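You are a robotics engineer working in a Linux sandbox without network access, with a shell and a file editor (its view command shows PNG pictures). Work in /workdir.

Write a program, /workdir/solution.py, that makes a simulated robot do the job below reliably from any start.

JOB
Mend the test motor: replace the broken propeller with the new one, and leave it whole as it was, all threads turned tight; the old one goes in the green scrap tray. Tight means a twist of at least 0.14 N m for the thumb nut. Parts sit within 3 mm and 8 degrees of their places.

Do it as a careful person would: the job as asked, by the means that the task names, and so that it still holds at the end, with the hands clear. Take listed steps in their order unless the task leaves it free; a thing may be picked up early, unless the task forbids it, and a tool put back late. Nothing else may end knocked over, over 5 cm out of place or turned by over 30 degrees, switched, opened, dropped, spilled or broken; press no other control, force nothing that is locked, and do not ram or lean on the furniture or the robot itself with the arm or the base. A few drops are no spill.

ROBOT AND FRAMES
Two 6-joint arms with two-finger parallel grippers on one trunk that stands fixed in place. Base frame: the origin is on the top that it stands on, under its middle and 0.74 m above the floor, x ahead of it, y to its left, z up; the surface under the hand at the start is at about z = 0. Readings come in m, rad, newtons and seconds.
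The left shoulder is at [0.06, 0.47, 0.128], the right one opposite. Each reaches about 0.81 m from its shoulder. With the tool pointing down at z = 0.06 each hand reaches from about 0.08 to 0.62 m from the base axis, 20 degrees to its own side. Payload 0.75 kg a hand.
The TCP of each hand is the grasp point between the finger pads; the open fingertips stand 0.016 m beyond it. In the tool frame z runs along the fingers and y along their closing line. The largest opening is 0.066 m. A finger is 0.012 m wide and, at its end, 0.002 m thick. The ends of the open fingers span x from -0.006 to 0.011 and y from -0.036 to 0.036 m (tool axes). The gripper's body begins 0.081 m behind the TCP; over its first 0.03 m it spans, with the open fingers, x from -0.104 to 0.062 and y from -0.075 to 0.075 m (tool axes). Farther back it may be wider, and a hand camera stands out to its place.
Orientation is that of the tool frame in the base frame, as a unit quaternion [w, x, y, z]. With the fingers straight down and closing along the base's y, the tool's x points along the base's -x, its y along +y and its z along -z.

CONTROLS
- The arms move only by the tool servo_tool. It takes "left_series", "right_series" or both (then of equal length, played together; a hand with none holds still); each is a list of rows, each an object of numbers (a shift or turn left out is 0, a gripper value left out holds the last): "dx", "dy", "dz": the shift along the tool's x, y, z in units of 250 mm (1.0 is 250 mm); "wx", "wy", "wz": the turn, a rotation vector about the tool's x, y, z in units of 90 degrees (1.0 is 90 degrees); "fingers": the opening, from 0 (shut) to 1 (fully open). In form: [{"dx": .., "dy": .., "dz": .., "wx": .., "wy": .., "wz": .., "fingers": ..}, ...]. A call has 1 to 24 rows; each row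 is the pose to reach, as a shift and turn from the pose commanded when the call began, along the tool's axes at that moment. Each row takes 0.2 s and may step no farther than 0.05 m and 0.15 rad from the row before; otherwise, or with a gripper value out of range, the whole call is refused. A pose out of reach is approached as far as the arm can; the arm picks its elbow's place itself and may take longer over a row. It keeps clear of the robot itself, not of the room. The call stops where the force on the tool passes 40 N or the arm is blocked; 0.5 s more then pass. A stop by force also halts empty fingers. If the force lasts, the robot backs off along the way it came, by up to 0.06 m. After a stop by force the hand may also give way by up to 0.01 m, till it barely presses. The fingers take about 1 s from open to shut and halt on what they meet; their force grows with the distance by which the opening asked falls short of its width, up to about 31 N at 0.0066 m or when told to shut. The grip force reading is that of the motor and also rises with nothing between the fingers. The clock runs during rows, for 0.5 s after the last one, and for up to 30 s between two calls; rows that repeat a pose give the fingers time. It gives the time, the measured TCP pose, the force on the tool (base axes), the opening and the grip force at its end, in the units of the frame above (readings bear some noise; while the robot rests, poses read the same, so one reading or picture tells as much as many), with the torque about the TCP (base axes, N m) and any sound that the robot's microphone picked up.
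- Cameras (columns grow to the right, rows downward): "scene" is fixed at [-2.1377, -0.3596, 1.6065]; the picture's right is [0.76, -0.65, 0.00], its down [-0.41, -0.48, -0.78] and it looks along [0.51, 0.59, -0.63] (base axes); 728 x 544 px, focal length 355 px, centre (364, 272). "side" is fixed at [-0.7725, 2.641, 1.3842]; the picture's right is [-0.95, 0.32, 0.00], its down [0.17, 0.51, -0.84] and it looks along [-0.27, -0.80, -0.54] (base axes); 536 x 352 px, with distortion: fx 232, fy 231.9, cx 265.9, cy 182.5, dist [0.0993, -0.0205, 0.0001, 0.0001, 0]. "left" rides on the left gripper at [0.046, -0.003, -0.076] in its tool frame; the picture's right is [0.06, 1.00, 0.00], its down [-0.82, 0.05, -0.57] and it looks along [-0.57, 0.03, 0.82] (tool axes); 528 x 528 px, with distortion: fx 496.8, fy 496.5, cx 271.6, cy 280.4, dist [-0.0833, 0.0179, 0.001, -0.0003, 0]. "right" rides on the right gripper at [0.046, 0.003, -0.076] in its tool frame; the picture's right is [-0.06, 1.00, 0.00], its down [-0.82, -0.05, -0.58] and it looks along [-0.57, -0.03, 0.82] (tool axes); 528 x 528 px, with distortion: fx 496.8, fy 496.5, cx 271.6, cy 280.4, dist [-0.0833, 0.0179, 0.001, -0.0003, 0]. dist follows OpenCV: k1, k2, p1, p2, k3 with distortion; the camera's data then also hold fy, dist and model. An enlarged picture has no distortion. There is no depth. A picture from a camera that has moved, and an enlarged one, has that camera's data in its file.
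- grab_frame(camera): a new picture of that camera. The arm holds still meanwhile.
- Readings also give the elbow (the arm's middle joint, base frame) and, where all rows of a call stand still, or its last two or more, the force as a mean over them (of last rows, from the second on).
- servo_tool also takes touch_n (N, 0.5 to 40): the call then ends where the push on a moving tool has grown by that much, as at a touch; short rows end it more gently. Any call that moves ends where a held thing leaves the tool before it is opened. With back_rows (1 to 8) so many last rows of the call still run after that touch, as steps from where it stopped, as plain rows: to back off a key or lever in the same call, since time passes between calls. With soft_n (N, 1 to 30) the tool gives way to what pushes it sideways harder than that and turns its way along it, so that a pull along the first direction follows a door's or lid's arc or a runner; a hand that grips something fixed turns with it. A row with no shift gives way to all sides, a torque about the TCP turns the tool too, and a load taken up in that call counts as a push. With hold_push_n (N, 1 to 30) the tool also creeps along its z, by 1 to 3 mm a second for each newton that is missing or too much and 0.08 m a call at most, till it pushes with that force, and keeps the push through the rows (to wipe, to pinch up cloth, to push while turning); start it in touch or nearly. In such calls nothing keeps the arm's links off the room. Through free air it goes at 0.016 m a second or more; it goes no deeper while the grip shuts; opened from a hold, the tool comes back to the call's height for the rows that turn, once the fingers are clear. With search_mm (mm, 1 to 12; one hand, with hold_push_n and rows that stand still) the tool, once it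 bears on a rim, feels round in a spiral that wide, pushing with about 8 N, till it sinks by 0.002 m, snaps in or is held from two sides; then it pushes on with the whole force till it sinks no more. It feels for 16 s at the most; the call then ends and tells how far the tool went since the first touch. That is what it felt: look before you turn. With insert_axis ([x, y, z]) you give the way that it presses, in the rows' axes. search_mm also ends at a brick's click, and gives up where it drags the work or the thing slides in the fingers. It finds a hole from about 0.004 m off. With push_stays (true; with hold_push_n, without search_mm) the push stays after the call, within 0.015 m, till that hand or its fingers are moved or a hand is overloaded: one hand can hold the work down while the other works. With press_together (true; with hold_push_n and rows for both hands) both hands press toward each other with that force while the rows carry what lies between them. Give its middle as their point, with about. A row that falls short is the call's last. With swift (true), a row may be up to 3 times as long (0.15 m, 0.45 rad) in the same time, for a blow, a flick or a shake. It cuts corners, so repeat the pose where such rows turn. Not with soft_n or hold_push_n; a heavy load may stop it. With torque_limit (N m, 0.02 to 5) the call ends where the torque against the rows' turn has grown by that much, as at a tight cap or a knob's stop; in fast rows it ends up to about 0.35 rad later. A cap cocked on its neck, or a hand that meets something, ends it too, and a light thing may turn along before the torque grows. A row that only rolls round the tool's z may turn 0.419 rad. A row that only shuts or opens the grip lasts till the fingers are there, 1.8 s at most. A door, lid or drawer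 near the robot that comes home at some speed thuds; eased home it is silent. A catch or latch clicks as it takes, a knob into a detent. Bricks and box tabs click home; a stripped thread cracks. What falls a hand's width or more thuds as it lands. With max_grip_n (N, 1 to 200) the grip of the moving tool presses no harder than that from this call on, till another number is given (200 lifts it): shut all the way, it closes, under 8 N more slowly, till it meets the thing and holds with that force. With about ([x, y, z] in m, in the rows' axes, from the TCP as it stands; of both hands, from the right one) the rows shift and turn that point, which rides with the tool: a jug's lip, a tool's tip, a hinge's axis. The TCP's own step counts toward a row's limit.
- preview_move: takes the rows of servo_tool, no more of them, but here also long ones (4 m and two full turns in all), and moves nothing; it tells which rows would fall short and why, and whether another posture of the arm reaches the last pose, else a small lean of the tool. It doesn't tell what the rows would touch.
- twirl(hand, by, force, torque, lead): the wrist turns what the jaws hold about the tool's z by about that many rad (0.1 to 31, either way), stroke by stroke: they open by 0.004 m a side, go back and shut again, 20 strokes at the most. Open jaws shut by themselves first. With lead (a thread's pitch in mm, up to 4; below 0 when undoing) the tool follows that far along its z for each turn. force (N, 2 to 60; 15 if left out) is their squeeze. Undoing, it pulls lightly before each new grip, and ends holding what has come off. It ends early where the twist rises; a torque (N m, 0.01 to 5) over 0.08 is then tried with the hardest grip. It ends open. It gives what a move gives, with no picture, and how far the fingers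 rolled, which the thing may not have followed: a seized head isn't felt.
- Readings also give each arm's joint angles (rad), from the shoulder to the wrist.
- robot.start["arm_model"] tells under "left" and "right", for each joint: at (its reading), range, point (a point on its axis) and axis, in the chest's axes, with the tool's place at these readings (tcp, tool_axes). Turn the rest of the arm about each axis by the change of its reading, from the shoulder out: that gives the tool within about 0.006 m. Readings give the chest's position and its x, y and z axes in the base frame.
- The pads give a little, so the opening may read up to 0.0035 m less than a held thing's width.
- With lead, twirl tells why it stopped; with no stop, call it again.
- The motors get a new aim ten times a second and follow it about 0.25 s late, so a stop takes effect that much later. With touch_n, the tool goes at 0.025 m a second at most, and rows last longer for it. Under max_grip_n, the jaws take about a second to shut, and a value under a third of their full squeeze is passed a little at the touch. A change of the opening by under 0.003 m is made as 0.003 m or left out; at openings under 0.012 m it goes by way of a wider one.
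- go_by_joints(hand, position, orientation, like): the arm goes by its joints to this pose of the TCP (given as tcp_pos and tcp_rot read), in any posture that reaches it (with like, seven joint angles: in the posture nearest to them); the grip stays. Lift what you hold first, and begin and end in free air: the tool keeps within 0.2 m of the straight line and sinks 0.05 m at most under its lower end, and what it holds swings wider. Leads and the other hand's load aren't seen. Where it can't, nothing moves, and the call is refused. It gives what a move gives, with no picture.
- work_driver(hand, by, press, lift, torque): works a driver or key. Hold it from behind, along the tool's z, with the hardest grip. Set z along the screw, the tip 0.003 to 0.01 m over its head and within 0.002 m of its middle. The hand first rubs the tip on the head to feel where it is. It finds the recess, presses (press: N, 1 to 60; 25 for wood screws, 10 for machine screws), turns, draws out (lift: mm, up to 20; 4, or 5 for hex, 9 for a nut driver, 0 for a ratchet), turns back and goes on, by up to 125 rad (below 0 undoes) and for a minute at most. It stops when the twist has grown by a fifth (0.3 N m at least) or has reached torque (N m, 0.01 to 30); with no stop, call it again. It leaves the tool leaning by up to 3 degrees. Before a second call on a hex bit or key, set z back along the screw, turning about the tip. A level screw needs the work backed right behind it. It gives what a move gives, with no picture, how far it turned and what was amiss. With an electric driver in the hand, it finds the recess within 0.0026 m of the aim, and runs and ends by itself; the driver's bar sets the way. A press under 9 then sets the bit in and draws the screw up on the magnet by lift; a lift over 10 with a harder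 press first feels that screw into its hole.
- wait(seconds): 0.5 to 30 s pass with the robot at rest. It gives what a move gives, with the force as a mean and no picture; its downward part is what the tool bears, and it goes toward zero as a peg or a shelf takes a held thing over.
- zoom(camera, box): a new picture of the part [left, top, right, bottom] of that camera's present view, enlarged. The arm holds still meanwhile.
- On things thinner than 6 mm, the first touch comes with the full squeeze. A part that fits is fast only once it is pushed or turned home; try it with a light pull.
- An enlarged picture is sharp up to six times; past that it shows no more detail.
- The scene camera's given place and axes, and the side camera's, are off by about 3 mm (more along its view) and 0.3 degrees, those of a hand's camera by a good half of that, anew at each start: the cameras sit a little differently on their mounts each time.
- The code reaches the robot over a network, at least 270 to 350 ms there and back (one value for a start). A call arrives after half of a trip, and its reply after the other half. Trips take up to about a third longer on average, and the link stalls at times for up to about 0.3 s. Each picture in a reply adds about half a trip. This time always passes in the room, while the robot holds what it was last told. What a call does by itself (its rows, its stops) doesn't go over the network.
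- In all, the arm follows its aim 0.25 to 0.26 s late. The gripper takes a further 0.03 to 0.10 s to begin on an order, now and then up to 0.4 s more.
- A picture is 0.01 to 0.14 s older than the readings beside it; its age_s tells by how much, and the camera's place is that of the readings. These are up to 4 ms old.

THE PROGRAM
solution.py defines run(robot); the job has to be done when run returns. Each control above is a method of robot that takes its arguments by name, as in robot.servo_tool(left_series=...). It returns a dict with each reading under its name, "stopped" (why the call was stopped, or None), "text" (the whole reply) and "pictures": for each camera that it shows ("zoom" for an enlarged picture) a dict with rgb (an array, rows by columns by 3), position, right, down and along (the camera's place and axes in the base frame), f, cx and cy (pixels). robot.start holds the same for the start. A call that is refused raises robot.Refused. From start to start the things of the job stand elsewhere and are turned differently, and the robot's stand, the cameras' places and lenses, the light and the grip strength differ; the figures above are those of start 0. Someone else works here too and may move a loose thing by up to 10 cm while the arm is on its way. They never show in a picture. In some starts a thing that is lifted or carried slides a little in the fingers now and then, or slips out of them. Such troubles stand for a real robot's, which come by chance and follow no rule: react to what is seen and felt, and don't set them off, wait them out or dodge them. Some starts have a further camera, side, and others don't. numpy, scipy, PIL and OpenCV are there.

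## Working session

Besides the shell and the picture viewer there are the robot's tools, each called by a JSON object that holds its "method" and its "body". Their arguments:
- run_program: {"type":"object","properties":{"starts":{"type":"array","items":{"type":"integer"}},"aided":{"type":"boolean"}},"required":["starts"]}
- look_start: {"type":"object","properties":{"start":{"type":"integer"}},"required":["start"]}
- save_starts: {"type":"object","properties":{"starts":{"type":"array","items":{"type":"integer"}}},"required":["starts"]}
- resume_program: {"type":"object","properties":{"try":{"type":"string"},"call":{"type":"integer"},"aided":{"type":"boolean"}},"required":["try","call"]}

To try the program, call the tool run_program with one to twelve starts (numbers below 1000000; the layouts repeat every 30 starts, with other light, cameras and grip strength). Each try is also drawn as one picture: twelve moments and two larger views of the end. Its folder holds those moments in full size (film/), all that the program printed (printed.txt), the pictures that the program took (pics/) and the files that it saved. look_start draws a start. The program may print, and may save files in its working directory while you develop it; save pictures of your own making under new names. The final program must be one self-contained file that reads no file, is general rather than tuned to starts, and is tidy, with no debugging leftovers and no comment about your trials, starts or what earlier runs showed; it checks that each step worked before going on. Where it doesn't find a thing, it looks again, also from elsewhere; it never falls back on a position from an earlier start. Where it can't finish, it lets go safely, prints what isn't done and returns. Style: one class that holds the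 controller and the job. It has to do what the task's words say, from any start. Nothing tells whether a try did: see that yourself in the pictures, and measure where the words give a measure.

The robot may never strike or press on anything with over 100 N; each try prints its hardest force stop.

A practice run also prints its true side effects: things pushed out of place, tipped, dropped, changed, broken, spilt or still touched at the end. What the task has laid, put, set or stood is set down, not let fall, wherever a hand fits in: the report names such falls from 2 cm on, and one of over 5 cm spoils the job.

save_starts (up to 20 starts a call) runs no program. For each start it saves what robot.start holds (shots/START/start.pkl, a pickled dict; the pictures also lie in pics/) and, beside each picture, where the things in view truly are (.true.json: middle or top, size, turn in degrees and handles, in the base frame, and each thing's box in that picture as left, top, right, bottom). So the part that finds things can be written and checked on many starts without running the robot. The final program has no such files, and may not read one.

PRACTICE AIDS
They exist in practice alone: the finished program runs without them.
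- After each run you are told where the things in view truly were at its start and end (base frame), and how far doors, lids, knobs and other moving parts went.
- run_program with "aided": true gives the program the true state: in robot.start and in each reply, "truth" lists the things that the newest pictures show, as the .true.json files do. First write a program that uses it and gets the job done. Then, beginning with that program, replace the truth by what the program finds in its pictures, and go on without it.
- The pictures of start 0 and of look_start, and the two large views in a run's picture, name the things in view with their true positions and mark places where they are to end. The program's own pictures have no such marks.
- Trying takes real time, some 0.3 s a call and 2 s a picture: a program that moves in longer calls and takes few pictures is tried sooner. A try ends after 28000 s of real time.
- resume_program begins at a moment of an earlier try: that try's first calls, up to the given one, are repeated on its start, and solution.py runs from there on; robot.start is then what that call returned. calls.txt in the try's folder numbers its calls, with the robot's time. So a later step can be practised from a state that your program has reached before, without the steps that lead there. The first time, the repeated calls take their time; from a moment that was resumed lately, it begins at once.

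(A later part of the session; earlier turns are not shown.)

{"method": "run_program", "body": {"starts": [0,1,2,3,4,5], "aided": true}}

```text
start 0: the program ran to its end; ended at 55 s after 31 calls; force stops 0; side effects: none; picture: runs/033_start0/film.png
truly, at the start (base frame, m): drive plate middle [0.39, -0.04, 0.111], turned -90.0 degrees; new propeller middle [0.262, -0.224, 0.03], turned 34.0 degrees; spinner cone middle [0.39, -0.04, 0.154], turned -90.0 degrees; broken propeller middle [0.39, -0.033, 0.119], turned -90.0 degrees; scrap top [0.35, 0.19, 0.004], turned -90.0 degrees; peg block middle [0.262, -0.224, 0.016], turned 34.0 degrees; green scrap tray middle [0.35, 0.19, 0.018], turned -90.0 degrees; motor test stand middle [0.39, -0.04, 0.079], turned -90.0 degrees; receiver pack middle [0.32, 0.36, 0.015], turned -86.0 degrees; leaflet middle [0.609, -0.009, 0.133], turned -92.0 degrees; radio receiver middle [0.44, 0.36, 0.01], turned -93.0 degrees
truly, at the end (base frame, m): drive plate middle [0.39, -0.04, 0.111], turned -90.0 degrees; new propeller middle [0.262, -0.224, 0.03], turned 34.0 degrees; spinner cone middle [0.39, -0.04, 0.156], turned -91.0 degrees; broken propeller middle [0.39, -0.033, 0.119], turned -90.0 degrees; scrap top [0.35, 0.19, 0.004], turned -90.0 degrees; motor test stand middle [0.39, -0.04, 0.079], turned -90.0 degrees; receiver pack middle [0.32, 0.36, 0.015], turned -86.0 degrees; peg block middle [0.262, -0.224, 0.016], turned 34.0 degrees; leaflet middle [0.609, -0.009, 0.133], turned -92.0 degrees; green scrap tray middle [0.35, 0.19, 0.018], turned -90.0 degrees; radio receiver middle [0.44, 0.36, 0.01], turned -93.0 degrees; small parts board middle [0.26, 0.572, 0.012], turned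 -90.0 degrees; radio bay middle [0.42, 0.57, 0.041], turned -90.0 degrees
DROP cone [-30.57  -5.22 217.01] False
LANDED cone [ -2.   1. 156.] tilt 0 look 7
!chain:110 < close_in:1048 < take_off:1223 TypeError: 'NoneType' object is not subscriptable

start 1: the program ran to its end; ended at 265 s after 124 calls; force stops 0; side effects: none; picture: runs/033_start1/film.png
truly, at the start (base frame, m): new propeller middle [0.267, -0.337, 0.03], turned -21.0 degrees; spinner cone middle [0.34, -0.14, 0.154], turned -90.0 degrees; broken propeller middle [0.34, -0.133, 0.119], turned -90.0 degrees; radio bay middle [0.37, 0.47, 0.041], turned -90.0 degrees; peg block middle [0.267, -0.337, 0.016], turned -21.0 degrees; clamp bar middle [0.21, 0.39, 0.022], turned -90.0 degrees; small parts board middle [0.21, 0.472, 0.012], turned -90.0 degrees; motor test stand middle [0.34, -0.14, 0.079], turned -90.0 degrees; leaflet middle [0.584, 0.47, 0.133], turned -90.0 degrees; standard servo middle [0.32, 0.685, 0.022], turned -93.0 degrees; receiver pack middle [0.27, 0.26, 0.015], turned -86.0 degrees; standard servo middle [0.23, 0.685, 0.022], turned -86.0 degrees; leaflet middle [0.559, -0.158, 0.133], turned -90.0 degrees; standard servo middle [0.41, 0.685, 0.022], turned -88.0 degrees; radio receiver middle [0.39, 0.26, 0.01], turned -93.0 degrees
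truly, at the end (base frame, m): new propeller middle [0.276, -0.284, 0.006], turned -20.0 degrees; prop washer middle [0.213, -0.155, 0.004], turned -8.0 degrees; thumb nut middle [0.249, -0.153, 0.006], turned 148.0 degrees; spinner cone middle [0.308, -0.235, 0.019], turned -105.0 degrees; broken propeller middle [0.34, -0.133, 0.119], turned -91.0 degrees; peg block middle [0.266, -0.337, 0.016], turned -21.0 degrees; motor test stand middle [0.34, -0.14, 0.079], turned -90.0 degrees; radio bay middle [0.37, 0.47, 0.041], turned -90.0 degrees; clamp bar middle [0.21, 0.39, 0.022], turned -90.0 degrees; small parts board middle [0.21, 0.472, 0.012], turned -90.0 degrees; leaflet middle [0.584, 0.47, 0.133], turned -90.0 degrees; standard servo middle [0.32, 0.685, 0.022], turned -93.0 degrees; receiver pack middle [0.27, 0.26, 0.015], turned -86.0 degrees; standard servo middle [0.23, 0.685, 0.022], turned -86.0 degrees; leaflet middle [0.559, -0.158, 0.133], turned -90.0 degrees; standard servo middle [0.41, 0.685, 0.022], turned -88.0 degrees
DROP cone [-140.06  -16.    222.26] True
LANDED cone [-32. -91.  19.] tilt 118 look 7
DROP nut [-95.79 -11.6  221.53] True
LANDED nut [-91.  -9.   6.] tilt 0 look 21
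DROP washer [-140.18  -16.45  223.37] True
LANDED washer [-127.  -11.    4.] tilt 0 look 26
DROP old [ -8.16  13.51 221.9 ] False
LANDED old [  0.  11. 119.] tilt 0 look 31
DROP new [ -62.38 -119.01  218.29] True
LANDED new [ -64. -140.    6.] tilt 180 look 36

start 2: the program ran to its end; ended at 294 s after 126 calls; force stops 0; side effects: ms broken was dropped, not set down; picture: runs/033_start2/film.png
truly, at the start (base frame, m): drive plate middle [0.39, -0.04, 0.111], turned -90.0 degrees; new propeller middle [0.251, -0.186, 0.03], turned -16.0 degrees; spinner cone middle [0.39, -0.04, 0.154], turned -90.0 degrees; broken propeller middle [0.39, -0.033, 0.119], turned -90.0 degrees; scrap top [0.35, 0.19, 0.004], turned -90.0 degrees; motor test stand middle [0.39, -0.04, 0.079], turned -90.0 degrees; peg block middle [0.251, -0.186, 0.016], turned -16.0 degrees; green scrap tray middle [0.35, 0.19, 0.018], turned -90.0 degrees; leaflet middle [0.59, -0.104, 0.133], turned -88.0 degrees; receiver pack middle [0.32, 0.36, 0.015], turned -86.0 degrees; radio receiver middle [0.44, 0.36, 0.01], turned -93.0 degrees
truly, at the end (base frame, m): drive plate middle [0.39, -0.04, 0.111], turned -90.0 degrees; new propeller middle [0.277, -0.125, 0.013], turned 3.0 degrees; prop washer middle [0.309, -0.05, 0.004], turned -36.0 degrees; thumb nut middle [0.317, -0.153, 0.006], turned -171.0 degrees; spinner cone middle [0.189, -0.03, 0.019], turned -13.0 degrees; broken propeller middle [0.299, -0.043, 0.013], turned -73.0 degrees; scrap top [0.35, 0.19, 0.004], turned -90.0 degrees; peg block middle [0.251, -0.187, 0.016], turned -16.0 degrees; motor test stand middle [0.39, -0.04, 0.079], turned -90.0 degrees; receiver pack middle [0.32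, 0.36, 0.015], turned -86.0 degrees; clamp bar middle [0.26, 0.49, 0.022], turned -90.0 degrees; green scrap tray middle [0.35, 0.19, 0.018], turned -90.0 degrees; radio receiver middle [0.44, 0.36, 0.01], turned -93.0 degrees; small parts board middle [0.26, 0.572, 0.012], turned -90.0 degrees; leaflet middle [0.59, -0.104, 0.133], turned -88.0 degrees; radio bay middle [0.42, 0.57, 0.041], turned -90.0 degrees
DROP cone [-103.91  -13.71  217.98] True
LANDED cone [-197.    8.   19.] tilt 118 look 8
DROP nut [ -81.44 -122.93  220.68] True
LANDED nut [ -70. -115.    6.] tilt 0 look 21
DROP washer [-95.75 -13.92 217.83] True
LANDED washer [-79. -12.   4.] tilt 0 look 26
DROP old [-51.8   33.78 215.04] False
LANDED old [-77. -12.  18.] tilt 90 look 31
DROP new [-82.   -55.31 219.29] True
LANDED new [-110.  -87.   13.] tilt 15 look 36

start 3: the program ran to its end; ended at 53 s after 32 calls; force stops 0; side effects: none; picture: runs/033_start3/film.png
truly, at the start (base frame, m): drive plate middle [0.34, -0.09, 0.111], turned -90.0 degrees; new propeller middle [0.19, -0.296, 0.03], turned 18.0 degrees; spinner cone middle [0.34, -0.09, 0.154], turned -90.0 degrees; broken propeller middle [0.34, -0.083, 0.119], turned -90.0 degrees; scrap top [0.3, 0.14, 0.004], turned -90.0 degrees; radio bay middle [0.37, 0.52, 0.041], turned -90.0 degrees; leaflet middle [0.584, 0.52, 0.133], turned -90.0 degrees; motor test stand middle [0.34, -0.09, 0.079], turned -90.0 degrees; peg block middle [0.19, -0.296, 0.016], turned 18.0 degrees; radio receiver middle [0.39, 0.31, 0.01], turned -93.0 degrees; receiver pack middle [0.27, 0.31, 0.015], turned -86.0 degrees; small parts board middle [0.21, 0.522, 0.012], turned -90.0 degrees; leaflet middle [0.557, -0.093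, 0.133], turned -89.0 degrees; standard servo middle [0.41, 0.735, 0.022], turned -88.0 degrees; standard servo middle [0.32, 0.735, 0.022], turned -93.0 degrees; standard servo middle [0.23, 0.735, 0.022], turned -86.0 degrees
truly, at the end (base frame, m): drive plate middle [0.34, -0.09, 0.111], turned -90.0 degrees; spinner cone middle [0.34, -0.09, 0.156], turned -91.0 degrees; broken propeller middle [0.34, -0.083, 0.119], turned -90.0 degrees; scrap top [0.3, 0.14, 0.004], turned -90.0 degrees; motor test stand middle [0.34, -0.09, 0.079], turned -90.0 degrees; radio bay middle [0.37, 0.52, 0.041], turned -90.0 degrees; leaflet middle [0.584, 0.52, 0.133], turned -90.0 degrees; leaflet middle [0.557, -0.093, 0.133], turned -89.0 degrees; green scrap tray middle [0.3, 0.14, 0.018], turned -90.0 degrees; peg block middle [0.19, -0.296, 0.016], turned 18.0 degrees; radio receiver middle [0.39, 0.31, 0.01], turned -93.0 degrees; receiver pack middle [0.27, 0.31, 0.015], turned -86.0 degrees; small parts board middle [0.21, 0.522, 0.012], turned -90.0 degrees; standard servo middle [0.41, 0.735, 0.022], turned -88.0 degrees; standard servo middle [0.32, 0.735, 0.022], turned -93.0 degrees; standard servo middle [0.23, 0.735, 0.022], turned -86.0 degrees
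DROP cone [-33.67  -3.7  221.02] False
LANDED cone [  0.   4. 156.] tilt 0 look 8
!chain:110 < close_in:1048 < take_off:1223 TypeError: 'NoneType' object is not subscriptable

start 4: the program ran to its end; ended at 275 s after 125 calls; force stops 0; side effects: ms broken was dropped, not set down; picture: runs/033_start4/film.png
truly, at the start (base frame, m): drive plate middle [0.39, -0.04, 0.111], turned -90.0 degrees; new propeller middle [0.436, -0.25, 0.03], turned -17.0 degrees; spinner cone middle [0.39, -0.04, 0.154], turned -90.0 degrees; broken propeller middle [0.39, -0.033, 0.119], turned -90.0 degrees; scrap top [0.35, 0.19, 0.004], turned -90.0 degrees; green scrap tray middle [0.35, 0.19, 0.018], turned -90.0 degrees; motor test stand middle [0.39, -0.04, 0.079], turned -90.0 degrees; peg block middle [0.436, -0.25, 0.016], turned -17.0 degrees; receiver pack middle [0.32, 0.36, 0.015], turned -86.0 degrees; leaflet middle [0.636, 0.028, 0.133], turned -91.0 degrees
truly, at the end (base frame, m): new propeller middle [0.385, -0.14, 0.006], turned -12.0 degrees; spinner cone middle [0.023, -0.117, 0.019], turned 21.0 degrees; broken propeller middle [0.243, -0.033, 0.011], turned -28.0 degrees; scrap top [0.35, 0.19, 0.004], turned -90.0 degrees; motor test stand middle [0.39, -0.04, 0.079], turned -90.0 degrees; peg block middle [0.436, -0.251, 0.016], turned -17.0 degrees; receiver pack middle [0.32, 0.36, 0.015], turned -86.0 degrees; green scrap tray middle [0.35, 0.19, 0.018], turned -90.0 degrees; small parts board middle [0.26, 0.572, 0.012], turned -90.0 degrees; leaflet middle [0.636, 0.028, 0.133], turned -91.0 degrees; radio bay middle [0.42, 0.57, 0.041], turned -90.0 degrees
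DROP cone [-84.42 -10.69 217.78] True
LANDED cone [-369.  -77.   19.] tilt 118 look 7
DROP nut [-12.85  -0.83 210.2 ] True
LANDED nut [-176.  -77.    6.] tilt 180 look 20
DROP washer [-202.55  -67.29  219.11] True
LANDED washer [-171.  -52.    4.] tilt 180 look 25
DROP old [-148.11   38.84  216.06] True
LANDED old [-149.    7.   11.] tilt 169 look 30
DROP new [-21.95 -61.99 221.84] True
LANDED new [  -7. -100.    6.] tilt 0 look 35

start 5: the program ran to its end; ended at 163 s after 82 calls; force stops 0; side effects: none; picture: runs/033_start5/film.png
truly, at the start (base frame, m): drive plate middle [0.39, -0.04, 0.111], turned -90.0 degrees; new propeller middle [0.253, -0.251, 0.03], turned -2.0 degrees; spinner cone middle [0.39, -0.04, 0.154], turned -90.0 degrees; broken propeller middle [0.39, -0.033, 0.119], turned -90.0 degrees; scrap top [0.35, 0.19, 0.004], turned -90.0 degrees; peg block middle [0.253, -0.251, 0.016], turned -2.0 degrees; green scrap tray middle [0.35, 0.19, 0.018], turned -90.0 degrees; motor test stand middle [0.39, -0.04, 0.079], turned -90.0 degrees; receiver pack middle [0.32, 0.36, 0.015], turned -86.0 degrees; leaflet middle [0.614, -0.016, 0.133], turned -88.0 degrees; radio receiver middle [0.44, 0.36, 0.01], turned -93.0 degrees
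truly, at the end (base frame, m): drive plate middle [0.388, -0.04, 0.111], turned -88.0 degrees; prop washer middle [0.388, -0.04, 0.129], turned -88.0 degrees; thumb nut middle [0.388, -0.04, 0.146], turned -36.0 degrees; spinner cone middle [0.198, -0.032, 0.026], turned -124.0 degrees; broken propeller middle [0.388, -0.033, 0.119], turned -88.0 degrees; scrap top [0.35, 0.19, 0.004], turned -90.0 degrees; motor test stand middle [0.388, -0.04, 0.079], turned -88.0 degrees; receiver pack middle [0.32, 0.36, 0.015], turned -86.0 degrees; leaflet middle [0.614, -0.016, 0.133], turned -88.0 degrees; peg block middle [0.253, -0.251, 0.016], turned -2.0 degrees; green scrap tray middle [0.35, 0.19, 0.018], turned -90.0 degrees; clamp bar middle [0.26, 0.49, 0.022], turned -90.0 degrees; radio receiver middle [0.44, 0.36, 0.01], turned -93.0 degrees; small parts board middle [0.26, 0.573, 0.012], turned -90.0 degrees; radio bay middle [0.42, 0.57, 0.041], turned -90.0 degrees
DROP cone [-69.74  -8.53 215.03] False
LANDED cone [-198.    6.   26.] tilt 0 look 7
ERR the fingers are not on the thumb nut
LANDED nut [ -8.  -2. 146.] tilt 0 look 20
!chain:110 < close_in:1048 < take_off:1223 TypeError: 'NoneType' object is not subscriptable
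```

```bash
cd /workdir; ls; wc -l src/*; cat mk.sh; cat src/00_head.py
```

```text
an1.py
an2.py
an3.py
an4.py
ba0.py
ba1.py
ba2.py
ba3.py
circ.py
col.py
crop.py
drop.py
e1.py
e2.py
e3.py
full.py
kin.py
lay.py
lib0.py
mk.sh
mont.py
mv.py
off.py
pics
plot.py
rows.py
runs
sh.sh
shots
showlog.py
solution.py
src
src_bak1
src_bak2
st.py
start0
sub.py
t1.py
t2.py
t3.py
t4.py
t5.py
t6.py
tab.py
tmp_a.py
tr.py
v
vis.py
x1.py
x10.py
x11.py
x12.py
x13.py
x2.py
x3.py
x4.py
x5.py
x6.py
x7.py
x8.py
x9.py
  136 src/00_head.py
  234 src/10_arm.py
  279 src/20_see.py
  165 src/30_parts.py
  174 src/40_bench.py
  204 src/50_shaft.py
  136 src/60_job.py
   80 src/90_dev.py
 1408 total
#!/bin/bash
cat src/[0-7]*.py src/90_dev.py "$@" > solution.py
"""Replace the broken propeller of the test motor.

The stack on the shaft is, from below: drive plate, propeller, washer, thumb
nut, spinner cone. The right hand takes it apart and builds it up again; the
left hand carries the old propeller to the scrap tray.

The arms' readings are off by millimetres and degrees, so every fine step is
guided by the hand's camera: an edge model of the test stand gives the hand's
true pose, and edge models of the parts give their places on the bench and in
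the fingers. A pose is a pair (position, rotation matrix). Positions are in the
base frame, anchored at the stand.
"""
import cv2
import numpy as np
from scipy.spatial.transform import Rotation

UP = np.array([0.0, 0.0, 1.0])
DOWN = np.diag([-1.0, 1.0, -1.0])           # fingers down, closing along y
JOINTS = [0, 1, 3, 4, 5, 6]                 # the six live joints of the readings
PLAY = np.array([4.5, 9, 7, 1.5, 2, 5]) * 1e-3   # rad by which friction makes a joint trail
UPPER_ARM, WALL = 0.3, 0.55                 # a wall runs this far to the right of the test stand
SWING = 1.31                                # a shoulder turned farther inward brings the arm to the mast
ELBOW = 0.33                                # a straighter elbow makes the hand's height unsteady
WRIST = 0.2                                 # from the wrist to the TCP
AHEAD = np.array([0.39, -0.04, 0])          # where the search for the test stand begins
FULL_GAP = 0.066
TIP = 0.016                                 # fingertips beyond the TCP

# The camera on the right hand (the left one is its mirror image) and the
# outline of the open fingers, in the tool frame.
CAMERA_AT = np.array([0.0464, 0.0028, -0.0755])
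CAMERA_AXES = np.array([[-0.0598, 0.9982, 0.0], [-0.8167, -0.0489, -0.575], [-0.5739, -0.0344, 0.8182]])
FINGER_LINES = np.array([
    [8.5, -32.8, 16, -2.0, -32.8, 16], [-1.4, -33, 16, -7.7, -33, -20], [8.65, -35, 16, 11.1, -50, -4],
    [8.5, 32.5, 16, -2.0, 32.5, 16], [-2.1, 33, 16, -7.8, 33, -20], [8.65, 35, 16, 10.95, 50, -4],
]).reshape(6, 2, 3) * 1e-3

# The stand, about the foot of its shaft: (half x, half y, bottom, top, bevel).
BASE = (0.0552, 0.0703, 0.0017, 0.018, 0.0025)
FLANGE = (0.028, 0.028, 0.0603, 0.0639, 0.0008)
BELL_R, BELL_LOW, BELL_HIGH = 0.021, 0.0722, 0.096
PLATE_R, PLATE_LOW, PLATE_HIGH = 0.0211, 0.108, 0.113
SHAFT_R, SHAFT_TOP = 0.004, 0.157
CONE_SEAT, CONE_BORE = 0.129, 0.0195        # the cone's bore begins this far above its foot
CONE_Z = np.array([0, 6, 11, 17, 23, 29, 35, 40, 45, 48, 51]) * 1e-3
CONE_R = np.array([21, 21.05, 21, 20.7, 19.9, 18.2, 15.8, 13.3, 10, 7.3, 3.8]) * 1e-3

GREY, PLAIN, ORANGE, RED, BLUE, YELLOW = range(6)   # channels for edges; PLAIN is grey without light lettering
DISC = cv2.getStructuringElement(cv2.MORPH_ELLIPSE, (11, 11))

# The parts. A part's frame stands in the middle of its foot; a propeller's blades lie along its x.
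RADIUS = {"cone": 0.021, "nut": 0.0132, "washer": 0.0129, "old": 0.0119, "new": 0.0119}
HEIGHT = {"cone": 0.052, "nut": 0.012, "washer": 0.007, "old": 0.012, "new": 0.012}
SEAT = {"cone": CONE_SEAT, "nut": 0.132, "washer": 0.125, "old": PLATE_HIGH, "new": PLATE_HIGH}
CHANNEL = {"cone": RED, "nut": YELLOW, "washer": BLUE, "old": ORANGE, "new": ORANGE}
TITLE = {"cone": "spinner cone", "nut": "thumb nut", "washer": "washer",
         "old": "broken propeller", "new": "new propeller"}
PROPELLERS = ("old", "new")
BORE_R, BLADE, NECK = 0.0044, 0.115, 0.003
BLADE_ROOT = np.array([                     # along a blade: radius, half width, height of the upper edge
    [16, 23, 30, 37, 44, 51, 58, 65], [7, 8.2, 9.3, 10, 10.5, 11, 11.3, 11.1], [10.3, 10.4, 10.4, 9.8, 9.1, 8.3, 7.9, 7.7],
]) * 1e-3
PEG_LEVEL = 0.024                           # the new propeller's foot on its block
TRAY = np.array([0.28, 0.11, 0.035])

GRIP = (np.array([0.0025, 0, 0.0182]), DOWN)    # a part in the fingers: the tips end just above its foot
NUT_GRIP = (np.array([0, 0, 0.0195]), DOWN)     # the nut on the axis that the wrist rolls about
CARRY, CLEAR = 0.22, 0.184                  # TCP heights for carrying: as wished, and the least over the shaft
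PITCH, THREAD = 0.00125, 0.008              # of the nut: its lead, and its way from loose to home
TWIST = 0.2                                 # N m with which the nut is tightened
SWEEP = 2.8                                 # the wrist rolls this far to either side

# The map of the bench: the x and y of its cells.
CELL = 0.0015
BENCH = np.stack(np.meshgrid(np.arange(0.03, 0.62, CELL), np.arange(-0.62, 0.5, CELL), indexing="ij"), -1)


def turn(vector):
    return Rotation.from_rotvec(vector).as_matrix()


def turn_of(matrix):
    return Rotation.from_matrix(matrix).as_rotvec()


def unit(v):
    return v / (np.linalg.norm(v, axis=-1, keepdims=True) + 1e-12)


def square_up(matrix):
    u, _, vt = np.linalg.svd(np.asarray(matrix, float))
    return u @ vt


def upright(yaw):
    """Fingers straight down, turned by yaw about the vertical."""
    return turn(UP * yaw) @ DOWN


def yaw_of(axes):
    """The hand's turn about the vertical, in the range through which its wrist rolls."""
    return (np.arctan2(-axes[0, 1], axes[1, 1]) + 2.3) % (2 * np.pi) - 2.3


def raised(pose, by):
    return pose[0] + UP * by, pose[1]


def chain(a, b):
    return a[0] + a[1] @ b[0], a[1] @ b[1]


def invert(a):
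    return -a[1].T @ a[0], a[1].T


def nudge(pose, step, pivot):
    """The pose shifted by step[:3] and turned by step[3:] about the pivot."""
    r = turn(step[3:])
    return r @ (pose[0] - pivot) + pivot + step[:3], r @ pose[1]


def gap_between(a, b):
    """The shift and turn that lead from pose a to pose b."""
    return np.r_[b[0] - a[0], turn_of(b[1] @ a[1].T)]


def ring(radius, z, n=24):
    a = np.arange(n) * 2 * np.pi / n
    return np.c_[radius * np.cos(a), radius * np.sin(a), np.full(n, z)]


def corners(hx, hy, low, high):
    return np.array([[a * hx, b * hy, z] for a in (-1, 1) for b in (-1, 1) for z in (low, high)])
```

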